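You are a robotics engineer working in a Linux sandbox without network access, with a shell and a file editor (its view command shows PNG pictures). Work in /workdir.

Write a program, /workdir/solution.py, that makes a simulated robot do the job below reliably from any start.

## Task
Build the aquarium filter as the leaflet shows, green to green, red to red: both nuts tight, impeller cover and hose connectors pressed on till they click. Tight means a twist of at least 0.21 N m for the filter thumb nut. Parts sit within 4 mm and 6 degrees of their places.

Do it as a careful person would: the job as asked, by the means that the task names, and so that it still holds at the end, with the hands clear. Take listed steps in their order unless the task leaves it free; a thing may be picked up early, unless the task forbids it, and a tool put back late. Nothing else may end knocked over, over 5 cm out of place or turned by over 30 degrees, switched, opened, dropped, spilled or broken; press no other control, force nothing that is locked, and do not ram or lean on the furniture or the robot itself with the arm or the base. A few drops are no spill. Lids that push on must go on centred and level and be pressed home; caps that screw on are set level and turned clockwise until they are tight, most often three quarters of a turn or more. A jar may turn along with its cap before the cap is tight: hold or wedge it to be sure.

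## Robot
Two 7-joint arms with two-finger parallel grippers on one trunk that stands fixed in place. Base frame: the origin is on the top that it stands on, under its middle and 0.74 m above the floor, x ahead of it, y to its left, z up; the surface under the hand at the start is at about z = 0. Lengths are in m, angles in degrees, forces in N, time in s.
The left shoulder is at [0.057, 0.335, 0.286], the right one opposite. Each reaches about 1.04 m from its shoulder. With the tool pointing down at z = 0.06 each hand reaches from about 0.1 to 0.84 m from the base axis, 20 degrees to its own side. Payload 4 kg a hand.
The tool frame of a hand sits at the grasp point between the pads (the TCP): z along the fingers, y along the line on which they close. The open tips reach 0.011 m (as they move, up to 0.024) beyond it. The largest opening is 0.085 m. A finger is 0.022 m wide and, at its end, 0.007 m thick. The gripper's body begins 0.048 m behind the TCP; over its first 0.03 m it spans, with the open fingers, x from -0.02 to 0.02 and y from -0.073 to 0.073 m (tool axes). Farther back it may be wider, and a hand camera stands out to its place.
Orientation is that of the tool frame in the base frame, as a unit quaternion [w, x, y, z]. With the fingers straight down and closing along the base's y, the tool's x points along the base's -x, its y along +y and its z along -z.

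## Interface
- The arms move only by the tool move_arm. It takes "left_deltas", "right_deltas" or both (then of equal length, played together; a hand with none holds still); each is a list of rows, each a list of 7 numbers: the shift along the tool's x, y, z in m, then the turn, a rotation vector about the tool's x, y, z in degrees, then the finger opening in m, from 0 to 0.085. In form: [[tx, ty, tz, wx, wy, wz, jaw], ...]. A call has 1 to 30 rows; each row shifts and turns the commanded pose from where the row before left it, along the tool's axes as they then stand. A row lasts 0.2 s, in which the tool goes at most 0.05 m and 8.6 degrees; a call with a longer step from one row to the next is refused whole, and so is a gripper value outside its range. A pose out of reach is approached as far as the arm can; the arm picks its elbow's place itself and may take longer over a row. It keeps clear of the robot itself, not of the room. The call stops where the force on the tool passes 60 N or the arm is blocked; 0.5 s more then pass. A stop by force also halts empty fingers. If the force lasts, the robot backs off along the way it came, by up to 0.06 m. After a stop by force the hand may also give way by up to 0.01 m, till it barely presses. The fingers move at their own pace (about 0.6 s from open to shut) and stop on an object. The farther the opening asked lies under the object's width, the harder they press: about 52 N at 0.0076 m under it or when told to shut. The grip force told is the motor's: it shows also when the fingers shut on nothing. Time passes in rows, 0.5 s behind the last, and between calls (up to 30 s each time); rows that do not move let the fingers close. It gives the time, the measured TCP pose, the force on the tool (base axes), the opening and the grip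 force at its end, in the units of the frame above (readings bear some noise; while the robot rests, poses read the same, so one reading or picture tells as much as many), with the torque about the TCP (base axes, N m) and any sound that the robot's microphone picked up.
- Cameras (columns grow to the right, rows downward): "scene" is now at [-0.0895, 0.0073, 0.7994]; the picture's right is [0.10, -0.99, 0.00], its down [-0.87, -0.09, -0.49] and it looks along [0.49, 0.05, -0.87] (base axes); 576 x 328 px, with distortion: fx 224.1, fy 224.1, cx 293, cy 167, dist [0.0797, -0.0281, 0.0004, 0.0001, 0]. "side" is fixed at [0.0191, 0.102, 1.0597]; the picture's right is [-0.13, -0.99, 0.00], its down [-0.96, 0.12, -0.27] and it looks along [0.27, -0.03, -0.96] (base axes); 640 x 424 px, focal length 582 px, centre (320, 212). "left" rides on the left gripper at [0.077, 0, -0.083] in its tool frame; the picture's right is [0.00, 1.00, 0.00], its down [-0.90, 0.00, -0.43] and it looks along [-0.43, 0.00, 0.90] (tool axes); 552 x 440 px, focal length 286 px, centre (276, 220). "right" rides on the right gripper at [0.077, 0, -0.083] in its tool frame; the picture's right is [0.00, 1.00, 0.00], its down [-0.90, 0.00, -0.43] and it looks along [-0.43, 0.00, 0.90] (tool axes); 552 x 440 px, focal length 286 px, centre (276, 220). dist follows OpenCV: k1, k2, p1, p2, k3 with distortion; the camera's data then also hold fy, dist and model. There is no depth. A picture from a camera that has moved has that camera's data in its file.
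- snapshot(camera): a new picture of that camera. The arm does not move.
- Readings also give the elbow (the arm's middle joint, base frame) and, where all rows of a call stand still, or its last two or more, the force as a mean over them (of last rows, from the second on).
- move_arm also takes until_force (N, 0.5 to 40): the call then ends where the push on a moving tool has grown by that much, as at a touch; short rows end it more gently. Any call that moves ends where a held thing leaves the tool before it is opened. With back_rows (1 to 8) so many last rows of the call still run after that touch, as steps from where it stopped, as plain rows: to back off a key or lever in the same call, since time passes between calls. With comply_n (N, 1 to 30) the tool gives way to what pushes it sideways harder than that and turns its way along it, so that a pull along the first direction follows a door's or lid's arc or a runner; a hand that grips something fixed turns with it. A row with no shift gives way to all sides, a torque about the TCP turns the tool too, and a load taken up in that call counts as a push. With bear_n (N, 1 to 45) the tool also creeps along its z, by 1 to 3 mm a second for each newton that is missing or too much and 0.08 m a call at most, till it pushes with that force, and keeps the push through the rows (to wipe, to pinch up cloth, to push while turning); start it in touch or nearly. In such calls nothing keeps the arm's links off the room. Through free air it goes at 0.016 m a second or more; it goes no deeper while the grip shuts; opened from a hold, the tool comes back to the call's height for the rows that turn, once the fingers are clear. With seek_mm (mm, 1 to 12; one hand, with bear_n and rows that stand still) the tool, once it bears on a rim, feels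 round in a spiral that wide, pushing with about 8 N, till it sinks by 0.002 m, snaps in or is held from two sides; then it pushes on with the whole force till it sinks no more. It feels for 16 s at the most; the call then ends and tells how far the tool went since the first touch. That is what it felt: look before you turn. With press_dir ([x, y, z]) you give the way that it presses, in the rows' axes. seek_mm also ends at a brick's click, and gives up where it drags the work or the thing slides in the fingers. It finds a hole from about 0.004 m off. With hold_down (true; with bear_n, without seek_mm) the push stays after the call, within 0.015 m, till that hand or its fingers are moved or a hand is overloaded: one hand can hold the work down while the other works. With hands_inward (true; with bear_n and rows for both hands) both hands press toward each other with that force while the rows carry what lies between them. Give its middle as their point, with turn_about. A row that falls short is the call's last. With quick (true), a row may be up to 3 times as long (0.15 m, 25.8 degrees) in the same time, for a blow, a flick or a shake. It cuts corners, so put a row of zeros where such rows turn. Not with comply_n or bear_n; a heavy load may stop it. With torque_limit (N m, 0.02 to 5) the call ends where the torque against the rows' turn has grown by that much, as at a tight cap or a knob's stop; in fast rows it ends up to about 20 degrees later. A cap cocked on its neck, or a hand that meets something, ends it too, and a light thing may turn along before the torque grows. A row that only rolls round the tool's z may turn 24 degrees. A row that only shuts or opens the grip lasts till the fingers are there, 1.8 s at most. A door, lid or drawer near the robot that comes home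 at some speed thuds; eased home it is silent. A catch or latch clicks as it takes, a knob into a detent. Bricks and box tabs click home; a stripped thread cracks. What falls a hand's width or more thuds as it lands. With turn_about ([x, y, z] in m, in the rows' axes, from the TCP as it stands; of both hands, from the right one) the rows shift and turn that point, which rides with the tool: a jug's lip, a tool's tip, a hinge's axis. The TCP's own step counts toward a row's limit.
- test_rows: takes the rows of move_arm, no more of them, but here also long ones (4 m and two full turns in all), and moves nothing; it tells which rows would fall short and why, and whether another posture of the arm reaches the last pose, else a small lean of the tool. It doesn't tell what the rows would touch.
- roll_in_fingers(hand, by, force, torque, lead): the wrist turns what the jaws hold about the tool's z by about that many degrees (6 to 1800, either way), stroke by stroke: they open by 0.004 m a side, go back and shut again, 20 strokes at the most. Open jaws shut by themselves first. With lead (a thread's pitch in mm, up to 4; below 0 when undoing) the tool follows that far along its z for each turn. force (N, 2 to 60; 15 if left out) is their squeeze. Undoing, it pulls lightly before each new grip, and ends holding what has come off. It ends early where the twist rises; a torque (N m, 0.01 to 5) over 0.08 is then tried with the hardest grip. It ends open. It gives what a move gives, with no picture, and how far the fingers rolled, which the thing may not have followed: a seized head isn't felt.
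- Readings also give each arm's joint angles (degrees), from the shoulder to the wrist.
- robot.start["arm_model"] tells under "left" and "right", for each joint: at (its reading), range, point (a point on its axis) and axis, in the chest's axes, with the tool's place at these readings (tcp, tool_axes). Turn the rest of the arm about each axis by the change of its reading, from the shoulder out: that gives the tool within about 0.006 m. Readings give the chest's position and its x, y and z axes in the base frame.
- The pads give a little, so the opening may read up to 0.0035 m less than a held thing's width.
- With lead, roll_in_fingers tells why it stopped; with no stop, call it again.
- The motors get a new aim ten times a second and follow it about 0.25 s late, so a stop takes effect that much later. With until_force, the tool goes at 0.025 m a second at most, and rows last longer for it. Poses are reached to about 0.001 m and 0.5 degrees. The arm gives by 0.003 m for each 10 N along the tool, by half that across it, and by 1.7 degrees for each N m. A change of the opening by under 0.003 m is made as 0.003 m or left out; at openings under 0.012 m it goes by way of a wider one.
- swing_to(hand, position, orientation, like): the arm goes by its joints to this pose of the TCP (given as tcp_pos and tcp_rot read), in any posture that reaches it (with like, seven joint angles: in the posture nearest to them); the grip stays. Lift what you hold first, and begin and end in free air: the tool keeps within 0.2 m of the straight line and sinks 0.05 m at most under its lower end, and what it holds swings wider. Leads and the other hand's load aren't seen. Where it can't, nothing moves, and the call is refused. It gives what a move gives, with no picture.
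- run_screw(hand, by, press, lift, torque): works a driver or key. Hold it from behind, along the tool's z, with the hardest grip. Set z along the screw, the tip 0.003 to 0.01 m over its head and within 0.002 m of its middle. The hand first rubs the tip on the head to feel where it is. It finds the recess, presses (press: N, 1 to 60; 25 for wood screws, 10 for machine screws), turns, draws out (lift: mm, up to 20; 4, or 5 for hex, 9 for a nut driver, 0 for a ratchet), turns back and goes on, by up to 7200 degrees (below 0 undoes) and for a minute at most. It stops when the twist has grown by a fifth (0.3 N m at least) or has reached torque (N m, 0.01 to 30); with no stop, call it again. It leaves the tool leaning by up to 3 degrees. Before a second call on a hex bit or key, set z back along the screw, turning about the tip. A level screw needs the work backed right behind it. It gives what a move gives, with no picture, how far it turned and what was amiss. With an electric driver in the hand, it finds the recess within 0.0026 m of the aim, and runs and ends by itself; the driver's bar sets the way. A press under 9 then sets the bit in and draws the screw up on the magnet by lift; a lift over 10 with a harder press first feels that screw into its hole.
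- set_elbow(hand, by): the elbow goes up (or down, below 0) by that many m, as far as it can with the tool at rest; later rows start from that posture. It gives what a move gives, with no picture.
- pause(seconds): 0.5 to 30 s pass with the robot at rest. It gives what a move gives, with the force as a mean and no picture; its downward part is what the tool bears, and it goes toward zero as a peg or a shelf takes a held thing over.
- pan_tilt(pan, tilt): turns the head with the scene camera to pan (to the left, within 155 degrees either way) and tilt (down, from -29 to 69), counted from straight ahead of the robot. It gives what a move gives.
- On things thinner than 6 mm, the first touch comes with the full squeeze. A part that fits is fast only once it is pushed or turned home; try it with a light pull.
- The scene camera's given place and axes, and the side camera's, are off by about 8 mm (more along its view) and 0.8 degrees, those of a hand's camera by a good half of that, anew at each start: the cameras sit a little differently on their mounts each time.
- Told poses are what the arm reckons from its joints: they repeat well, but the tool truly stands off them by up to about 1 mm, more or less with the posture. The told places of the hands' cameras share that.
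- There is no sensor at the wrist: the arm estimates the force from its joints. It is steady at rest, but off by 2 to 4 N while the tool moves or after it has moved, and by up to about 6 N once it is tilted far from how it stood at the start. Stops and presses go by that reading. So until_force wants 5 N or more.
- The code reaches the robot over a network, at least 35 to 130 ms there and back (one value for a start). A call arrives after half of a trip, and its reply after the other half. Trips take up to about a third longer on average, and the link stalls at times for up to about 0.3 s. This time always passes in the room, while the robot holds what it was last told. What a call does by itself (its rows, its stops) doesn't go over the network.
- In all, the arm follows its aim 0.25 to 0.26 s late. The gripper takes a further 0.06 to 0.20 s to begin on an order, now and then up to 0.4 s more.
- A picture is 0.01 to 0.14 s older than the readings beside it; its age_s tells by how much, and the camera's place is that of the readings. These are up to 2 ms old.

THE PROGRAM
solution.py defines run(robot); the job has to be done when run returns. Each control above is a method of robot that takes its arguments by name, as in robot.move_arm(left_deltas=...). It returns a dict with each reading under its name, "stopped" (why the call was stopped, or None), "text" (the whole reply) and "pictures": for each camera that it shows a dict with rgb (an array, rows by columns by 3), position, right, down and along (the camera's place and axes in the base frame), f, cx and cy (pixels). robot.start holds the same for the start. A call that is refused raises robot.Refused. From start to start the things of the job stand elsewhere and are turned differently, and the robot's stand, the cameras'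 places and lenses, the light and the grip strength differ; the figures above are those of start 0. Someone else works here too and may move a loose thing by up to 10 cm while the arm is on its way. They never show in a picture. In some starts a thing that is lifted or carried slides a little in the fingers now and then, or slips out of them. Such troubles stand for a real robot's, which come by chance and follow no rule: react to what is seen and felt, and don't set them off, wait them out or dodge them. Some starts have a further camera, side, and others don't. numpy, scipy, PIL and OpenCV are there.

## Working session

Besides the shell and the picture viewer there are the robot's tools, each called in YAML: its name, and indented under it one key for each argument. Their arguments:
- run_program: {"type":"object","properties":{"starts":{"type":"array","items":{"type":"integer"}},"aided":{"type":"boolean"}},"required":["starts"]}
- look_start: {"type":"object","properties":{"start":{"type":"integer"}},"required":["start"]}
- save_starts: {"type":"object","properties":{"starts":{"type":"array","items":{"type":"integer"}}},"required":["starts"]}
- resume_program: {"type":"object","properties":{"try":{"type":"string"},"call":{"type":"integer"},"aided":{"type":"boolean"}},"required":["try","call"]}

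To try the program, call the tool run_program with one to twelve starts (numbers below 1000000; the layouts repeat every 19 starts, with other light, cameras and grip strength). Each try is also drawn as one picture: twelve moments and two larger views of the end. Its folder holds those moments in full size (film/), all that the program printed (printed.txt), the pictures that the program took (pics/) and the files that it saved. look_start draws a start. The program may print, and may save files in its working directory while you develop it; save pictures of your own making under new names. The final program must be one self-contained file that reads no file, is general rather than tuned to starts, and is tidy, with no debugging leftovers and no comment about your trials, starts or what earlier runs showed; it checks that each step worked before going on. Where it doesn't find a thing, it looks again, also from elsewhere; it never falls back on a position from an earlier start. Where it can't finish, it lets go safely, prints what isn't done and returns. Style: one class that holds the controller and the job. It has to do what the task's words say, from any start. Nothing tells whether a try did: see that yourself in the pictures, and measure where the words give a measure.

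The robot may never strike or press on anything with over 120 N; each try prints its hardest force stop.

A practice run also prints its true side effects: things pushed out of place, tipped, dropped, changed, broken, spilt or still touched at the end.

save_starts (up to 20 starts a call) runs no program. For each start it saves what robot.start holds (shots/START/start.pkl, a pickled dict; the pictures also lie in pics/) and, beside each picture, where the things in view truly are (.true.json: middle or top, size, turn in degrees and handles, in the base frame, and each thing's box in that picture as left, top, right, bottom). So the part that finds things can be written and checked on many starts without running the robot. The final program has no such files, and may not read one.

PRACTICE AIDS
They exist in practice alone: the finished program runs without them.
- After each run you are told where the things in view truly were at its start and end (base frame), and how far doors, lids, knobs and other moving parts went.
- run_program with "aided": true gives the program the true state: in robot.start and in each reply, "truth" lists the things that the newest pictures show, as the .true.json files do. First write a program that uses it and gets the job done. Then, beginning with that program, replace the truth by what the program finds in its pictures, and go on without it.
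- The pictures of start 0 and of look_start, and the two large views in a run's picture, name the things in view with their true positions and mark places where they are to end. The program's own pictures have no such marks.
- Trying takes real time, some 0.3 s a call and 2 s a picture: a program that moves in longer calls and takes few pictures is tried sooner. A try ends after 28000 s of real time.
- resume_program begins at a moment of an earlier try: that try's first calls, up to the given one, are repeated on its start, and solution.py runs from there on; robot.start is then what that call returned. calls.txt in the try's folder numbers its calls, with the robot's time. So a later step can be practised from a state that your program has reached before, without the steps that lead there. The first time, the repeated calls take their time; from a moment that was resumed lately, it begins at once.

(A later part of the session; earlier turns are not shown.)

run_program:
  starts: [133,134,136,139]
  aided: true

```text
start 133: the program ran to its end; ended at 1265 s after 489 calls; force stops 0; side effects: none; picture: runs/028_start133/film.png
truly, at the start (base frame, m): filter case middle [0.309, 0.07, 0.06], turned -89.0 degrees; filter impeller middle [0.166, 0.185, 0.022], turned 175.0 degrees; filter grid middle [0.282, 0.359, 0.05], turned -102.0 degrees; filter grid middle [0.273, 0.315, 0.05], turned -102.0 degrees; black filter foam middle [0.45, 0.264, 0.045], turned -62.0 degrees; blue filter foam middle [0.441, 0.169, 0.045], turned -152.0 degrees; carbon cartridge middle [0.456, 0.374, 0.045], turned 159.0 degrees; filter lid middle [0.44, -0.038, 0.028], turned 100.0 degrees; impeller cover middle [0.247, -0.113, 0.017], turned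 -145.0 degrees; filter thumb nut middle [0.228, -0.203, 0.009], turned 85.0 degrees; filter thumb nut middle [0.262, -0.269, 0.009], turned -164.0 degrees; green hose connector middle [0.367, -0.205, 0.011], turned -158.0 degrees; red hose connector middle [0.211, -0.326, 0.011], turned -21.0 degrees; aquarium filter leaflet middle [0.623, 0.018, 0.133], turned -91.0 degrees; drip stand middle [0.272, 0.311, 0.013], turned -102.0 degrees; fountain crown middle [0.385, 0.468, 0.01], turned -90.0 degrees
truly, at the end (base frame, m): filter case middle [0.309, 0.07, 0.06], turned -89.0 degrees; filter impeller middle [0.294, 0.023, 0.082], turned -152.0 degrees; filter grid middle [0.282, 0.359, 0.05], turned -102.0 degrees; filter grid middle [0.273, 0.315, 0.05], turned -102.0 degrees; black filter foam middle [0.45, 0.264, 0.045], turned -62.0 degrees; blue filter foam middle [0.441, 0.169, 0.045], turned -152.0 degrees; carbon cartridge middle [0.456, 0.374, 0.045], turned 159.0 degrees; filter lid middle [0.44, -0.038, 0.028], turned 100.0 degrees; impeller cover middle [0.247, -0.113, 0.017], turned -145.0 degrees; filter thumb nut middle [0.228, -0.203, 0.009], turned 85.0 degrees; filter thumb nut middle [0.262, -0.269, 0.009], turned -164.0 degrees; green hose connector middle [0.367, -0.205, 0.011], turned -158.0 degrees; red hose connector middle [0.211, -0.326, 0.011], turned -21.0 degrees
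Stopped: the impeller is not to be found. Not fitted: impeller, cover, grid, grid, carbon cartridge, blue foam, black foam, lid, nut, nut, red connector, green connector.
6 setbacks; gave up ['impeller']

start 134: the program ran to its end; ended at 2068 s after 872 calls; force stops 0; side effects: none; picture: runs/028_start134/film.png
truly, at the start (base frame, m): filter case middle [0.291, 0.065, 0.06], turned -89.0 degrees; filter impeller middle [0.207, -0.013, 0.022], turned 136.0 degrees; filter grid middle [0.263, 0.361, 0.05], turned -81.0 degrees; filter grid middle [0.27, 0.317, 0.05], turned -81.0 degrees; black filter foam middle [0.406, 0.393, 0.045], turned 120.0 degrees; blue filter foam middle [0.398, 0.157, 0.045], turned 81.0 degrees; carbon cartridge middle [0.11, 0.106, 0.045], turned 48.0 degrees; filter lid middle [0.429, -0.032, 0.028], turned -95.0 degrees; impeller cover middle [0.322, -0.132, 0.017], turned 176.0 degrees; filter thumb nut middle [0.115, -0.02, 0.009], turned 50.0 degrees; filter thumb nut middle [0.387, -0.227, 0.009], turned 167.0 degrees; green hose connector middle [0.053, -0.151, 0.011], turned -51.0 degrees; red hose connector middle [0.112, -0.081, 0.011], turned -179.0 degrees; fountain crown middle [0.385, 0.468, 0.01], turned -90.0 degrees; drip stand middle [0.271, 0.312, 0.013], turned -81.0 degrees; aquarium filter leaflet middle [0.633, 0.017, 0.133], turned -87.0 degrees
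truly, at the end (base frame, m): filter case middle [0.291, 0.065, 0.06], turned -89.0 degrees; filter impeller middle [0.292, -0.005, 0.054], turned -151.0 degrees; filter grid middle [0.29, 0.063, 0.051], turned 91.0 degrees; filter grid middle [0.294, 0.194, 0.044], turned -89.0 degrees; black filter foam middle [0.517, 0.394, 0.045], turned -151.0 degrees; blue filter foam middle [0.29, 0.09, 0.051], turned 91.0 degrees; carbon cartridge middle [0.291, 0.042, 0.051], turned 91.0 degrees; filter lid middle [0.429, -0.032, 0.028], turned -95.0 degrees; impeller cover middle [0.292, -0.006, 0.077], turned -91.0 degrees; filter thumb nut middle [0.115, -0.02, 0.009], turned 50.0 degrees; filter thumb nut middle [0.387, -0.227, 0.009], turned 167.0 degrees; green hose connector middle [0.053, -0.151, 0.011], turned -51.0 degrees; red hose connector middle [0.112, -0.081, 0.011], turned -179.0 degrees; fountain crown middle [0.385, 0.468, 0.01], turned -90.0 degrees; small fountain tier middle [0.405, 0.56, 0.017], turned -90.0 degrees; fountain tower middle [0.42, 0.67, 0.077], turned -90.0 degrees
Stopped: stopped in row 4 (left hand): the force on the tool changed by as much as was asked; the commanded pose now lies on the row's line, as far along as the tool got. Not fitted: black foam, lid, nut, nut, red connector, green connector.
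18 setbacks; gave up ['grid', 'black foam']

start 136: the program ran to its end; ended at 4451 s after 1821 calls; force stops 0; side effects: none; picture: runs/028_start136/film.png
truly, at the start (base frame, m): filter case middle [0.221, 0.062, 0.06], turned -26.0 degrees; filter impeller middle [0.485, 0.314, 0.022], turned 89.0 degrees; filter grid middle [0.221, 0.334, 0.05], turned -84.0 degrees; filter grid middle [0.226, 0.289, 0.05], turned -84.0 degrees; black filter foam middle [0.38, 0.303, 0.045], turned -95.0 degrees; blue filter foam middle [0.358, 0.196, 0.045], turned -100.0 degrees; carbon cartridge middle [0.477, 0.145, 0.045], turned 28.0 degrees; filter lid middle [0.453, -0.074, 0.028], turned -84.0 degrees; impeller cover middle [0.19, -0.099, 0.017], turned 43.0 degrees; filter thumb nut middle [0.267, -0.111, 0.009], turned 94.0 degrees; filter thumb nut middle [0.318, -0.092, 0.009], turned -2.0 degrees; green hose connector middle [0.158, -0.223, 0.011], turned 59.0 degrees; red hose connector middle [0.355, -0.318, 0.011], turned -43.0 degrees; aquarium filter leaflet middle [0.641, 0.057, 0.133], turned -91.0 degrees; drip stand middle [0.226, 0.285, 0.013], turned -84.0 degrees; fountain crown middle [0.385, 0.468, 0.01], turned -90.0 degrees
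truly, at the end (base frame, m): filter case middle [0.22, 0.061, 0.06], turned -27.0 degrees; filter impeller middle [0.282, 0.03, 0.054], turned -86.0 degrees; filter grid middle [0.221, 0.061, 0.051], turned -26.0 degrees; filter grid middle [0.173, 0.084, 0.051], turned -26.0 degrees; black filter foam middle [0.15, 0.096, 0.051], turned 154.0 degrees; blue filter foam middle [0.197, 0.072, 0.051], turned 154.0 degrees; carbon cartridge middle [0.241, 0.052, 0.051], turned 153.0 degrees; filter lid middle [0.219, 0.062, 0.098], turned -26.0 degrees; impeller cover middle [0.283, 0.03, 0.077], turned -128.0 degrees; filter thumb nut middle [0.319, 0.012, 0.114], turned 135.0 degrees; filter thumb nut middle [0.122, 0.111, 0.114], turned 130.0 degrees; green hose connector middle [0.158, -0.223, 0.011], turned 59.0 degrees; red hose connector middle [0.429, 0.19, 0.024], turned -130.0 degrees; drip stand middle [0.226, 0.284, 0.013], turned -84.0 degrees; aquarium filter leaflet middle [0.641, 0.057, 0.133], turned -91.0 degrees; fountain crown middle [0.385, 0.468, 0.01], turned -90.0 degrees
Stopped: the red connector is askew in the fingers. Not fitted: red connector, green connector.
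22 setbacks; gave up ['red connector']

start 139: the program ran to its end; ended at 3837 s after 1597 calls; force stops 0; side effects: none; picture: runs/028_start139/film.png
truly, at the start (base frame, m): filter case middle [0.298, -0.017, 0.06], turned -97.0 degrees; filter impeller middle [0.155, 0.107, 0.022], turned 110.0 degrees; filter grid middle [0.243, 0.319, 0.05], turned -102.0 degrees; filter grid middle [0.233, 0.275, 0.05], turned -102.0 degrees; black filter foam middle [0.464, 0.392, 0.045], turned 71.0 degrees; blue filter foam middle [0.397, 0.184, 0.045], turned -12.0 degrees; carbon cartridge middle [0.148, -0.015, 0.045], turned 120.0 degrees; filter lid middle [0.439, -0.056, 0.028], turned 89.0 degrees; impeller cover middle [0.06, -0.078, 0.017], turned -101.0 degrees; filter thumb nut middle [0.329, 0.142, 0.009], turned 4.0 degrees; filter thumb nut middle [0.308, -0.199, 0.009], turned 27.0 degrees; green hose connector middle [0.319, -0.266, 0.011], turned -160.0 degrees; red hose connector middle [0.367, -0.332, 0.011], turned 140.0 degrees; aquarium filter leaflet middle [0.625, -0.022, 0.133], turned -86.0 degrees; drip stand middle [0.232, 0.27, 0.013], turned -102.0 degrees; fountain crown middle [0.385, 0.418, 0.01], turned -90.0 degrees
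truly, at the end (base frame, m): filter case middle [0.298, -0.017, 0.06], turned -97.0 degrees; filter impeller middle [0.29, -0.087, 0.054], turned 143.0 degrees; filter grid middle [0.169, 0.252, 0.017], turned 55.0 degrees; filter grid middle [0.185, 0.107, 0.002], turned 70.0 degrees; black filter foam middle [0.308, 0.063, 0.051], turned 83.0 degrees; blue filter foam middle [0.486, 0.026, 0.04], turned -148.0 degrees; carbon cartridge middle [0.294, -0.04, 0.051], turned 84.0 degrees; filter lid middle [0.386, -0.066, 0.08], turned 149.0 degrees; impeller cover middle [0.289, -0.087, 0.077], turned 68.0 degrees; filter thumb nut middle [0.329, 0.142, 0.009], turned 4.0 degrees; filter thumb nut middle [0.308, -0.199, 0.009], turned 27.0 degrees; green hose connector middle [0.319, -0.266, 0.011], turned -160.0 degrees; red hose connector middle [0.367, -0.332, 0.011], turned 140.0 degrees
Stopped: the lid is not to be found. Not fitted: lid, nut, nut, red connector, green connector.
29 setbacks; gave up ['grid', 'grid', 'blue foam', 'lid']
```

```bash
cd /workdir; python3 tools/drops.py 028 | sed 's/, /,/g'
```

```text
028_133 75 impeller from [71,0,199] -> [49,-15,82] t0 FAIL +5
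028_134 126 impeller from [78,-85,90] -> same ok +0
028_134 189 cover from [109,8,185] -> [362,37,17] t138 ok +1
028_134 372 grid from [-296,-25,160] -> [-296,-21,50] t0 ok +0
028_134 442 grid from [-73,-2,226] -> [-129,4,44] t16 FAIL +5
028_134 627 carbon c from [-31,-151,139] -> same ok +0
028_134 691 blue foa from [-78,86,177] -> same ok +0
028_134 757 black fo from [-160,39,225] -> [-182,46,49] t10 FAIL +5
028_136 74 impeller from [126,344,129] -> [124,385,12] t76 ok +0
028_136 162 cover from [71,-1,185] -> [49,-121,17] t138 ok +0
028_136 304 grid from [-9,21,194] -> [-9,218,15] t107 ok +2
028_136 495 grid from [-98,207,115] -> same ok +0
028_136 562 carbon c from [83,67,198] -> [107,90,45] t0 ok +0
028_136 654 blue foa from [68,-51,226] -> [140,-172,30] t104 ok +3
028_136 1121 black fo from [-69,21,227] -> [21,109,20] t90 ok +0
028_136 1186 lid from [268,-16,150] -> same ok +0
028_136 1267 nut from [117,-136,58] -> [114,-134,9] t0 ok +0
028_136 1347 nut from [156,-93,52] -> same ok +0
028_136 1476 red conn from [167,-140,79] -> [180,-160,24] t0 FAIL +5
028_139 75 impeller from [-106,-157,149] -> [-116,-101,12] t76 ok +1
028_139 215 cover from [85,-183,155] -> [366,-8,22] t90 ok +0
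028_139 383 grid from [-107,-38,222] -> [-109,-127,2] t90 FAIL +5
028_139 491 grid from [-288,-84,175] -> [-251,-160,17] t109 FAIL +5
028_139 600 carbon c from [17,-125,174] -> [20,-145,45] t0 ok +0
028_139 663 blue foa from [-61,90,199] -> [-75,106,81] t0 FAIL +5
028_139 984 black fo from [-251,58,120] -> [-284,74,45] t0 ok +0
028_139 1047 lid from [12,84,200] -> [39,94,79] t25 FAIL +5
```

```bash
cd /workdir && wc -l src/*.py && ls tools dev
```

```text
Run 021 (aided 103,106,108,99,95,97): 5/6 finished; 106 (layout 11, impeller by mast) fingers missed 9x. tools/ov.sh 021 = overview.
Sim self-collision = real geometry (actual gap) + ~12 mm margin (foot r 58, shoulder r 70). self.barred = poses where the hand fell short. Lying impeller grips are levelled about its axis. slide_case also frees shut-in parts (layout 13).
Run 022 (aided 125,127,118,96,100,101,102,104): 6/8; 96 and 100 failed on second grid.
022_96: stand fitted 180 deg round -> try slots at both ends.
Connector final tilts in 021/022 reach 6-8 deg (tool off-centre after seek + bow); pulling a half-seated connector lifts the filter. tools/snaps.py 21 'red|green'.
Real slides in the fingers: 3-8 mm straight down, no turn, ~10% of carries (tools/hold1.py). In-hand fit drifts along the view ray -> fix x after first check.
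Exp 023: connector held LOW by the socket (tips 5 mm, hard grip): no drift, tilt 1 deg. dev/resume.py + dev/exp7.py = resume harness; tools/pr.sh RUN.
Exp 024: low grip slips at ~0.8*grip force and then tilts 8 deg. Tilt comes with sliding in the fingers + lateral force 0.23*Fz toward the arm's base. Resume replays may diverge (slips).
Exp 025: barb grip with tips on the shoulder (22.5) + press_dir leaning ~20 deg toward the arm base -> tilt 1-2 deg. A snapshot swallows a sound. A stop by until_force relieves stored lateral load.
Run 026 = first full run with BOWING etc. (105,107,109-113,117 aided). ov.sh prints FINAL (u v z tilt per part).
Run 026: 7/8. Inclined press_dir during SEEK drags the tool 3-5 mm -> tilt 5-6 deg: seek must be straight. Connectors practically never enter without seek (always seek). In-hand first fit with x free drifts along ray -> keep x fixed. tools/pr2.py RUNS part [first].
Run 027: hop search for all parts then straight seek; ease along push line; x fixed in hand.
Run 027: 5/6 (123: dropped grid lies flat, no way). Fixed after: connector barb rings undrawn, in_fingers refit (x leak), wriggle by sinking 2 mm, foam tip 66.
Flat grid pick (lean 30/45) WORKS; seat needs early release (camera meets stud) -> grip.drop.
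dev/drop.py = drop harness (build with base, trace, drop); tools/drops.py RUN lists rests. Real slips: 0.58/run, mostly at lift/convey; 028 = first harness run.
  209 src/a_geometry.py
   77 src/b_models.py
  136 src/c_fit.py
  202 src/d_find.py
   67 src/e_arm.py
  233 src/f_parts.py
  289 src/g_builder.py
  158 src/h_seeing.py
  502 src/i_job.py
    4 src/z_run.py
 1877 total
dev:
base.py
collect.py
collect2.py
drop.py
exp1.py
exp2.py
exp3.py
exp4.py
exp5.py
exp6.py
exp7.py
model.py
resume.py
trace.py

tools:
b1.py
b2.py
b2s.py
b3.py
b4.py
b5.py
b6.py
b7.py
b8.py
ba.py
bench.py
build.py
cal1.pkl
cal1.py
cal2.py
cl.sh
cmap.py
col1.py
conn1.py
conn2.py
core.py
data.py
data2.py
dbg1.py
dbg2.py
dbg3.py
det1.py
det2.py
det3.py
det4.py
drops.py
ed.py
explore_base.py
fing.py
geo0.py
geo1.py
geo2.py
hold1.py
hold2.py
hunt1.py
lg.sh
lib.py
mast.py
montage.py
ov.sh
plan1.py
plot.py
pr.sh
pr2.py
probe1.py
rect.py
show.py
slips.py
snaps.py
st.py
stock.py
sum.sh
sv.py
t0.py
t_conn.py
t_ik.py
truth.py
```

```bash
cd /workdir && cat src/a_geometry.py src/b_models.py src/c_fit.py
```

```text
import functools
import itertools
import math
from types import SimpleNamespace as Record

import cv2
import numpy as np
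from scipy import ndimage
from scipy.linalg import block_diag
from scipy.spatial.distance import cdist
from scipy.spatial.transform import Rotation

MM = 0.001
X, Y, Z = np.eye(3)


# ---------------------------------------------------------------- poses

def turn(axis, degrees):
    """Pose that turns about an axis through the origin."""
    return pose(rotation=cv2.Rodrigues(np.asarray(axis, float) * math.radians(degrees))[0])


def pose(x=0.0, y=0.0, z=0.0, rotation=None):
    result = np.eye(4)
    result[:3, 3] = x, y, z
    if rotation is not None:
        result[:3, :3] = rotation
    return result


def inverse(frame):
    return pose(*(-frame[:3, 3] @ frame[:3, :3]), frame[:3, :3].T)


def carry(frame, points):
    return np.asarray(points) @ frame[:3, :3].T + frame[:3, 3]


def nudge(twist):
    """Pose for a small shift (m) and rotation vector (rad)."""
    return pose(*twist[:3], cv2.Rodrigues(np.array(twist[3:], float))[0])


def twist_of(frame):
    return np.r_[frame[:3, 3], Rotation.from_matrix(frame[:3, :3]).as_rotvec()]


def adjoint(frame):
    """Matrix that rewrites a twist given in the frame into the axes that the frame is given in."""
    result = np.kron(np.eye(2), frame[:3, :3])
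    result[:3, 3:] = np.cross(frame[:3, 3], frame[:3, :3].T).T
    return result


def gap_between(first, second):
    """Distance (m) and angle (degrees) between two poses."""
    twist = twist_of(inverse(first) @ second)
    return np.linalg.norm(twist[:3]), math.degrees(np.linalg.norm(twist[3:]))


def rows_between(start, goal, count, jaw):
    """Rows that lead the tool straight from one pose to another."""
    twist = twist_of(inverse(start) @ goal)
    return [[*(twist[:3] @ nudge(twist * k / count)[:3, :3] / count).tolist(), *np.degrees(twist[3:] / count).tolist(), jaw]
            for k in range(count)]


def heading(vector):
    return math.degrees(math.atan2(vector[1], vector[0]))


def angle(first, second):
    return math.degrees(math.atan2(np.linalg.norm(np.cross(first, second)), np.dot(first, second)))


# ---------------------------------------------------------------- shapes (sizes in mm)

def span(size):
    return np.array((-size, size) if np.isscalar(size) else size, float) * MM


def block(x, y, z, frame=np.eye(4), drawn=True):
    """Box; each extent is a range or a half size. Only drawn solids lend their edges to a fit."""
    ends = np.array([span(x), span(y), span(z)])
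    return Record(frame=frame @ pose(*ends.mean(1)), half=np.diff(ends)[:, 0] / 2, radii=None, drawn=drawn)


def drum(z, radius, x=0, y=0, drawn=True):
    """Upright cylinder, or cone if two radii are given."""
    radii, ends = np.broadcast_to(np.array(radius, float) * MM, 2), span(z)
    half = np.array([radii.mean(), radii.mean(), (ends[1] - ends[0]) / 2])
    return Record(frame=pose(x * MM, y * MM, ends.mean()), half=half, radii=radii, drawn=drawn)


def ring(z, radius, x=0, y=0):
    """Circle on a level face: the rim of a hole or of a painted disc."""
    return drum((z, z), radius, x, y)


def corners(solid):
    return carry(solid.frame, solid.half * list(itertools.product((-1, 1), repeat=3)))


def outline(solid, step):
    """Points on a solid's edges, each with the normals of the two faces that meet there."""
    rows = []
    if solid.radii is None:
        for along, first, second in ((0, 1, 2), (1, 2, 0), (2, 0, 1)):
            count = max(1, round(2 * solid.half[along] / step))
            places = np.outer((np.arange(count) + 0.5) * 2 / count - 1, np.eye(3)[along])
            for a, b in itertools.product((-1, 1), repeat=2):
                one, other = a * np.eye(3)[first], b * np.eye(3)[second]
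                rows += [((place + one + other) * solid.half, one, other) for place in places]
    else:
        for side, radius in list(zip((-1, 1), solid.radii))[0 if solid.half[2] else 1:]:
            for phi in np.linspace(0, 2 * np.pi, max(12, round(2 * np.pi * radius / step)), endpoint=False):
                out = np.array([math.cos(phi), math.sin(phi), 0])
                rows.append((out * radius + side * solid.half[2] * Z, out, side * Z))
    rows = np.array(rows) @ solid.frame[:3, :3].T
    rows[:, 0] += solid.frame[:3, 3]
    return rows


def shape(*solids, step=2.0):
    """Union of solids with the sampled edges that show on it."""
    bodies = [solid for solid in solids if solid.half[2] > 0]
    made = Record(solids=solids, step=step * MM,
                  frames=np.array([inverse(solid.frame) for solid in bodies]),
                  halves=np.array([solid.half for solid in bodies]),
                  round=np.array([solid.radii is not None for solid in bodies]))
    edges = [np.zeros((0, 3, 3))]
    for solid in solids:
        if solid.drawn:
            rows = outline(solid, made.step)
            if solid.half[2]:
                filled = sum(distance(made, rows[:, 0] + 0.3 * MM * (a * rows[:, 1] + b * rows[:, 2])) < 0
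                             for a, b in ((1, 1), (1, -1), (-1, 1)))
                rows = rows[filled % 2 == 0]
            edges.append(rows)
    made.edges = np.concatenate(edges)
    made.corners = np.concatenate([corners(solid) for solid in bodies])
    return made


def lines(*ends, step=1.5):
    """Shape that consists of bare edges, each given by its two ends."""
    made, edges = shape(block(0.1, 0.1, 0.1), step=step), []
    for start, end in np.array(ends) * MM:
        length = np.linalg.norm(end - start)
        frame = Rotation.align_vectors([(end - start) / length], [Z])[0].as_matrix()
        edges += [(point, frame[:, 0], frame[:, 1]) for point in np.linspace(start, end, round(length / made.step))]
    made.edges = np.array(edges)
    return made


def skin(form, step=6 * MM):
    """Points all over a shape's surface."""
    low, high = form.corners.min(0), form.corners.max(0)
    axes = [np.linspace(a, b, 2 + int((b - a) / step)) for a, b in zip(low, high)]
    points = np.stack(np.meshgrid(*axes), -1).reshape(-1, 3)
    return np.r_[points[np.abs(distance(form, points) + step / 2) < step * 0.51], form.edges[:, 0]]


def in_solids(form, points):
    """Points in the frame of each solid of a shape."""
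    return points @ form.frames[:, :3, :3].transpose(0, 2, 1) + form.frames[:, None, :3, 3]


def distance(form, points):
    """Signed distance of points from a shape."""
    local = np.abs(in_solids(form, points))
    local[form.round, :, 0] = np.hypot(local[form.round, :, 0], local[form.round, :, 1])
    local[form.round, :, 1] = -1
    beyond = local - form.halves[:, None]
    return (np.linalg.norm(np.maximum(beyond, 0), axis=2) + np.minimum(beyond.max(2), 0)).min(0)


def hidden(form, points, eye, swell):
    """Which points the shape, swollen by so much, hides from the eye."""
    start = in_solids(form, points)
    way = in_solids(form, eye[None]) - start + 1e-12
    half = np.maximum(form.halves + swell, 1e-6)[:, None]
    one, other = (-half - start) / way, (half - start) / way
    enter, leave = np.minimum(one, other), np.maximum(one, other)
    flat, drift = start[form.round, :, :2], way[form.round, :, :2]
    a, b = (drift ** 2).sum(2), (flat * drift).sum(2)
    root = np.sqrt(np.maximum(b ** 2 - a * ((flat ** 2).sum(2) - half[form.round, :, 0] ** 2), 0))
    enter[form.round, :, 0], leave[form.round, :, 0] = (-b - root) / a, (-b + root) / a
    return (np.maximum(enter.max(2), 0) < np.minimum(leave.min(2), 1)).any(0)


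def edges_from(form, eye):
    """Edge points and their face normals that show from the eye, the sides of round solids included."""
    edges = [form.edges]
    for solid in form.solids:
        if solid.drawn and solid.radii is not None and solid.half[2] > form.step / 2:
            local = eye - solid.frame[:3, 3]
            spread = math.acos(min(1.0, solid.half[0] / (math.hypot(*local[:2]) + 1e-9)))
            count = max(1, round(2 * solid.half[2] / form.step))
            share = (np.arange(count)[:, None] + 0.5) / count
            for phi in math.atan2(local[1], local[0]) + np.array([-spread, spread]):
                out = np.array([math.cos(phi), math.sin(phi), 0])
                low, high = (out * solid.radii[:, None] + np.outer((-1, 1), Z) * solid.half[2])
                points = solid.frame[:3, 3] + low + share * (high - low)
                normals = np.broadcast_to([out, np.cross(Z, out)], (count, 2, 3))
                edges.append(np.concatenate([points[:, None], normals], 1))
    edges = np.concatenate(edges)
    return edges[~hidden(form, edges[:, 0], eye, -0.25 * MM)]


EDGE_CONTRAST = 8.0
VIEW_SLACK = 0.5
ELBOW_SWINGS = np.tile(np.arange(-60, 61, 10), 2)
LEVEL = np.eye(4)
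DOWN = pose(rotation=np.diag([-1.0, 1.0, -1.0]))
HANDS = ('left', 'right')
OTHER = {'left': 'right', 'right': 'left'}
PARKING = {'left': pose(0.15, 0.72, 0.42) @ turn(Z, -105) @ DOWN, 'right': pose(0.15, -0.72, 0.42) @ turn(Z, 105) @ DOWN}
OPEN = 0.085
BITE = 0.008
MOUNT = pose(0.077, 0, -0.083) @ turn(Y, -25.48) @ turn(Z, 90)
MOUNT_DOUBT = np.diag([0.003, 0.003, 0.007, *np.radians([0.4] * 3)])
ARM_RADIUS, SHOULDER_RADIUS = 0.058, 0.07
TRAVEL_HEIGHT = 0.2
SURVEY_HEIGHT = 0.42
SURVEY = [(0.25, 0.65, 180), (0.35, 0.7, -90), (0.3, 0.45, 0), (0.3, 0.38, 180), (0.55, 0.45, 180), (0.55, 0.12, 180),
          (0.25, 0.12, 180), (0.35, 0, 90), (0.25, 0.12, 0)]
GIVE, BOWING = 0.0003, 20
RIM = 0.07
SNAP_ON = ('cover', 'red connector', 'green connector')
PITCH = 2
THREAD = 1700
TIGHT = 0.3
AWKWARD = 12
TRIES = 9
KNOWN, WOOD, DARK, PALE, RED, ORANGE, YELLOW, GREEN, TEAL, BLUE = 2 ** np.arange(10)
WOOD_COLOUR = np.array([205, 160, 95], np.float32)
CELL = 0.004
MAP_CORNER, MAP_SIZE = np.array([-0.16, -0.96]), (240, 480)


def fingertip(gap):
    """How far the fingertips reach beyond the TCP at an opening."""
    return math.sqrt(0.0575 ** 2 - (gap / 2 - 0.0057) ** 2) - 0.033


CASE = shape(block((-119, -100), 45, (0, 70)), block((100, 119), 45, (0, 70)),
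             block(100, (-45, -41), (0, 70)), block(100, (41, 45), (0, 70)), block(100, 41, (0, 6), drawn=False),
             block((41, 100), 41, (6, 60)), drum((60, 68), 19.5, 71), ring(68, 16.5, 71),
             drum((70, 120), 3, -110), drum((70, 120), 3, 110),
             *[block((x - 1.5, x + 1.5), y, (6, 68)) for x in (-56.4, -48.2, -2.7, 5.5) for y in ((-41, -37.3), (37.3, 41))], step=3)
LID = shape(block(119, 45, (0, 36)), block(21.5, 6, (36, 55.5)), *[s for x in (-58, 58) for s in
            (drum((36, 47.5), 7.1, x), ring(36.7, 17.4, x), ring(47.5, 4.4, x))], ring(36, 4.1, -110), ring(36, 4.1, 110), step=3)
FOAM = shape(block(18.9, 38.9, (0.3, 89.3)), step=3)
CARBON = shape(block(15.2, 39.3, (0, 90)), step=3)
GRID = shape(block(2, 40, (0, 90)), step=3)
STAND = shape(block(65, 48, (0, 5)), drum((5, 22), 10.4, 45), ring(22, 8, 45),
              *[block((x - 1.5, x + 1.5), 35, (5, 26), drawn=False) for x in (-54.5, -45.5, -9.5, -0.5)], step=3)
COVER = shape(drum((0, 20.5), 22), drum((20.5, 33), 8), ring(33, 5.3), ring(0, 19.8))
NUT = shape(drum((0, 4), 8), drum((4, 17), 13.75), ring(0, 3.5), ring(17, 3.5), step=1.5)
IMPELLER = shape(drum((0, 28), 7), drum((28, 30), 14.5), drum((30, 43), 4.9),
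                 *[block(14.3, 1, (30, 43), turn(Z, a)) for a in (0, 60, 120)], step=1.5)
CONNECTOR = shape(drum((0, 22), 11.8), drum((22, 24.5), (11.8, 9), drawn=False), ring(0, 7.7), drum((24.5, 42.5), 7.6, drawn=False),
                  drum((42, 48), (7.6, 6.3), drawn=False), drum((29, 42), 7.6), ring(48, 6.3), ring(48, 4.7), step=1.5)


PADS = lines(*[((x0, side * y0, z0), (x1, side * y1, z1)) for side in (-1, 1) for x0, y0, z0, x1, y1, z1 in (
    (-11, 43.05, -25, -11, 43.05, 4), (-5, 43.05, 10.9, 5, 43.05, 10.9), (11, 44.3, -25, 11, 44.3, 5),
    (11, 49.55, -25, 11, 49.55, -5), (11, 45, -26.9, 11, 49, -26.9))])


@functools.lru_cache
def gripper(gap, whole=False):
    """The fingers and their linkage at an opening; whole, also the camera and the wrist."""
    tip, side = fingertip(gap) / MM, gap / 2 / MM
    boxes = [(11, (side, side + 7), (tip - 38, tip)), (8, (side + 7, side + 11), (tip - 40, tip - 9)),
             (19, (side + 2, side + 17), (tip - 60, tip - 39)), (14, (side, side + 30), (tip - 60, tip - 46))]
    solids = [block(x, sorted(way * np.array(y)), z, drawn=False) for x, y, z in boxes for way in (-1, 1)]
    solids += [block(20, 73 - share * (42.5 - side), (-100, tip - depth), drawn=False)
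               for depth, share in ((58, 0.68), (70, 0.48), (82, 0.3))]
    solids += [block(32, 42, (-140, -64), drawn=False)]
    if whole:
        solids += [block((30, 97), 18, (-108, -66), drawn=False), block((30, 84), 47, (-168, -125), drawn=False),
                   block(40, 42, (-140, -76), drawn=False), drum((-350, -120), 49, drawn=False)]
    return shape(*solids)


# ---------------------------------------------------------------- fitting shapes to pictures

def project(view, points):
    local = carry(inverse(view.frame), points)
    depth = np.maximum(local[..., 2:], 1e-4)
    return local[..., :2] / depth * view.focal + view.centre


def sample(image, pixels, outside=0.0):
    """Bilinear values of an image at an array of (column, row) places."""
    flat = pixels.reshape(-1, pixels.shape[-2], 2).astype(np.float32)
    values = cv2.remap(image, flat, None, cv2.INTER_LINEAR, borderValue=(outside,) * 3)
    return values.reshape(pixels.shape[:-1] + image.shape[2:])


def visible(view, points):
    """Which points lie inside the picture with nothing known in front of them."""
    pixels, eye, middle = project(view, points), view.frame[:3, 3], points.mean(0)
    shown = ((pixels > 4) & (pixels < 2 * view.centre - 4)).all(1)
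    sight = np.linspace(eye, middle, 30)
    for form, frame in view.hiders:
        back = inverse(frame)
        near = carry(back, sight)
        off = np.maximum(form.corners.min(0) - near, near - form.corners.max(0)).max(1).min()
        if shown.any() and off < np.ptp(points, axis=0).max():
            shown[shown] = ~hidden(form, carry(back, points[shown]), carry(back, eye), 0.5 * MM)
    return shown


def probe(form, frame, view, reach):
    """Looks across each visible edge of a posed shape for edges in the picture.

    Gives how far (pixels) each edge point moves across its edge for a twist of the shape in its own
    frame, and for each half pixel up to the reach the weight and exact offset of a picture edge.
    A crease between two faces in view often shows no contrast, so it has half the share of an outline.
    """
    to_camera = inverse(view.frame) @ frame
    edges = edges_from(form, inverse(to_camera)[:3, 3])
    edges = edges[visible(view, carry(frame, edges[:, 0]))]
    if not len(edges):
        return None
    pixels, local = project(view, carry(frame, edges[:, 0])), carry(to_camera, edges[:, 0])
    lens = np.concatenate([np.broadcast_to(np.eye(2), (len(local), 2, 2)), -local[:, :2, None] / local[:, 2:, None]], 2)
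    lens = lens * view.focal / local[:, 2:, None] @ to_camera[:3, :3]
    along = (lens @ np.cross(edges[:, 1], edges[:, 2])[..., None])[..., 0]
    length = np.linalg.norm(along, axis=1, keepdims=True) + 1e-9
    along /= length
    across = along[:, ::-1] * (1, -1)
    shift = np.einsum('ni,nij->nj', across, lens)
    crease = np.einsum('nij,nj->ni', edges[:, 1:] @ to_camera[:3, :3].T, local).max(1) < -0.03 * local[:, 2]
    offsets = np.arange(-reach - 1, reach + 1.1, 0.5)
    line = pixels[:, None] + offsets[:, None] * across[:, None]
    profile = sum(sample(view.image, line + step * along[:, None]) for step in (-1, 0, 1)) / 3
    slope = np.linalg.norm(profile[:, 2:] - profile[:, :-2], axis=2)
    before, here, after = slope[:, :-2], slope[:, 1:-1], slope[:, 2:]
    peak = (here > before) & (here >= after)
    exact = offsets[2:-2] + np.where(peak, 0.25 * (before - after) / np.minimum(before + after - 2 * here, -1e-6), 0)
    return Record(moves=np.c_[shift, np.cross(edges[:, 0], shift)], across=across, offset=exact, pixels=pixels,
                  weight=peak * here ** 2 / (here ** 2 + EDGE_CONTRAST ** 2),
                  share=np.minimum(1, length[:, 0] * form.step / 3) * np.where(crease, 0.5, 1))


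def search(probed, moves, reach):
    """Step, in units of its own spread, that lays the most edge points on picture edges."""
    rng = np.random.default_rng(0)
    pick = rng.permutation(len(moves))[:500]
    moves, share, weight = np.float32(moves[pick]), probed.share[pick], np.float32(probed.weight[pick])

    def rate(steps, blur):
        bell = np.exp(-0.5 * (np.arange(-8, 9) / 2 / blur) ** 2, dtype=np.float32)
        padded = np.pad(weight, ((0, 0), (8, 8)))
        field = np.max([value * padded[:, k:k + weight.shape[1]] for k, value in enumerate(bell)], 0)
        field[:, [0, -1]] = field.mean()
        bins = np.clip(2 * (np.float32(steps) @ moves.T + reach) + 0.5, 0, field.shape[1] - 1).astype(np.int32)
        return field[np.arange(len(moves)), bins] @ share / share.sum() - 0.004 * (steps ** 2).sum(-1)

    steps, seeds = 1.2 * rng.normal(size=(2500, moves.shape[1])), []
    steps = steps[np.argsort(-rate(steps, 1.8))]
    while len(seeds) < 12 and len(steps):
        seeds.append(steps[0])
        steps = steps[np.linalg.norm((steps - steps[0]) * np.std(moves, 0), axis=1) > 1.5]
    best = np.array(seeds)
    for blur, size in ((1.4, 0.35), (1.0, 0.17), (0.7, 0.08)):
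        trials = best[:, None] + size * rng.normal(size=(len(best), 80, moves.shape[1]))
        trials[:, 0] = best
        scores = rate(trials, blur)
        best = trials[np.arange(len(best)), scores.argmax(1)]
    return best[scores.max(1).argmax()]


def settle(moves, probed, so_far, widths):
    """Least squares step to the nearest picture edges, and how well each edge point then agrees."""
    step, so_far = np.zeros(moves.shape[1]), np.pad(so_far, (0, moves.shape[1] - len(so_far)))
    for width in widths:
        near = probed.weight * np.exp(-0.5 * ((probed.offset - (moves @ step)[:, None]) / width) ** 2)
        total = near.sum(1)
        weight = probed.share * total / (total + 0.15)
        aim = (near * probed.offset).sum(1) / (total + 1e-9)
        step = np.linalg.solve((moves.T * weight) @ moves + np.eye(len(step)), moves.T @ (weight * aim) - so_far)
    return step, near.max(1)


def merge(probes):
    return Record(**{key: np.concatenate([getattr(one, key) for one in probes])
                     for key in ('moves', 'offset', 'weight', 'share')})


def fit(form, frame, views, freedom, reach=12):
    """Moves a shape onto its edges in the views, which may each be a little off the others.

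    The rows of freedom are the twists, in the shape's frame, that it may make, each as large as it is unsure.
    Gives the pose, the share of the edges that agree, and how many edge points were in view.
    """
    so_far = np.zeros(len(freedom))
    for widths in (None, (1.5, 1.2, 1.0), (1.0, 0.8, 0.7, 0.7)):
        placed = frame @ nudge(so_far @ freedom)
        probes = list(filter(None, (probe(form, placed, view, 4 if widths else reach) for view in views)))
        if not probes:
            return Record(frame=frame, score=0.0, count=0)
        probed = merge(probes)
        moves = probed.moves @ freedom.T
        if widths:
            slack = VIEW_SLACK * (len(probes) > 1) * block_diag(*[one.across for one in probes])
            step, agree = settle(np.c_[moves, slack], probed, so_far, widths)
        else:
            step = search(probed, moves, reach)
        so_far = so_far + step[:len(so_far)]
    return Record(frame=frame @ nudge(so_far @ freedom), score=agree @ probed.share / probed.share.sum(), count=probed.share.sum())


def loose(frame, shift, spin, lift=0.0, tip=0.0):
    """Freedom of a thing on a level top: shift and lift in m, spin and tip in degrees."""
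    sizes = np.array([shift, shift, lift, *np.radians([tip, tip, spin])])
    return (np.kron(np.eye(2), frame[:3, :3]) * sizes[:, None])[sizes > 0]
```

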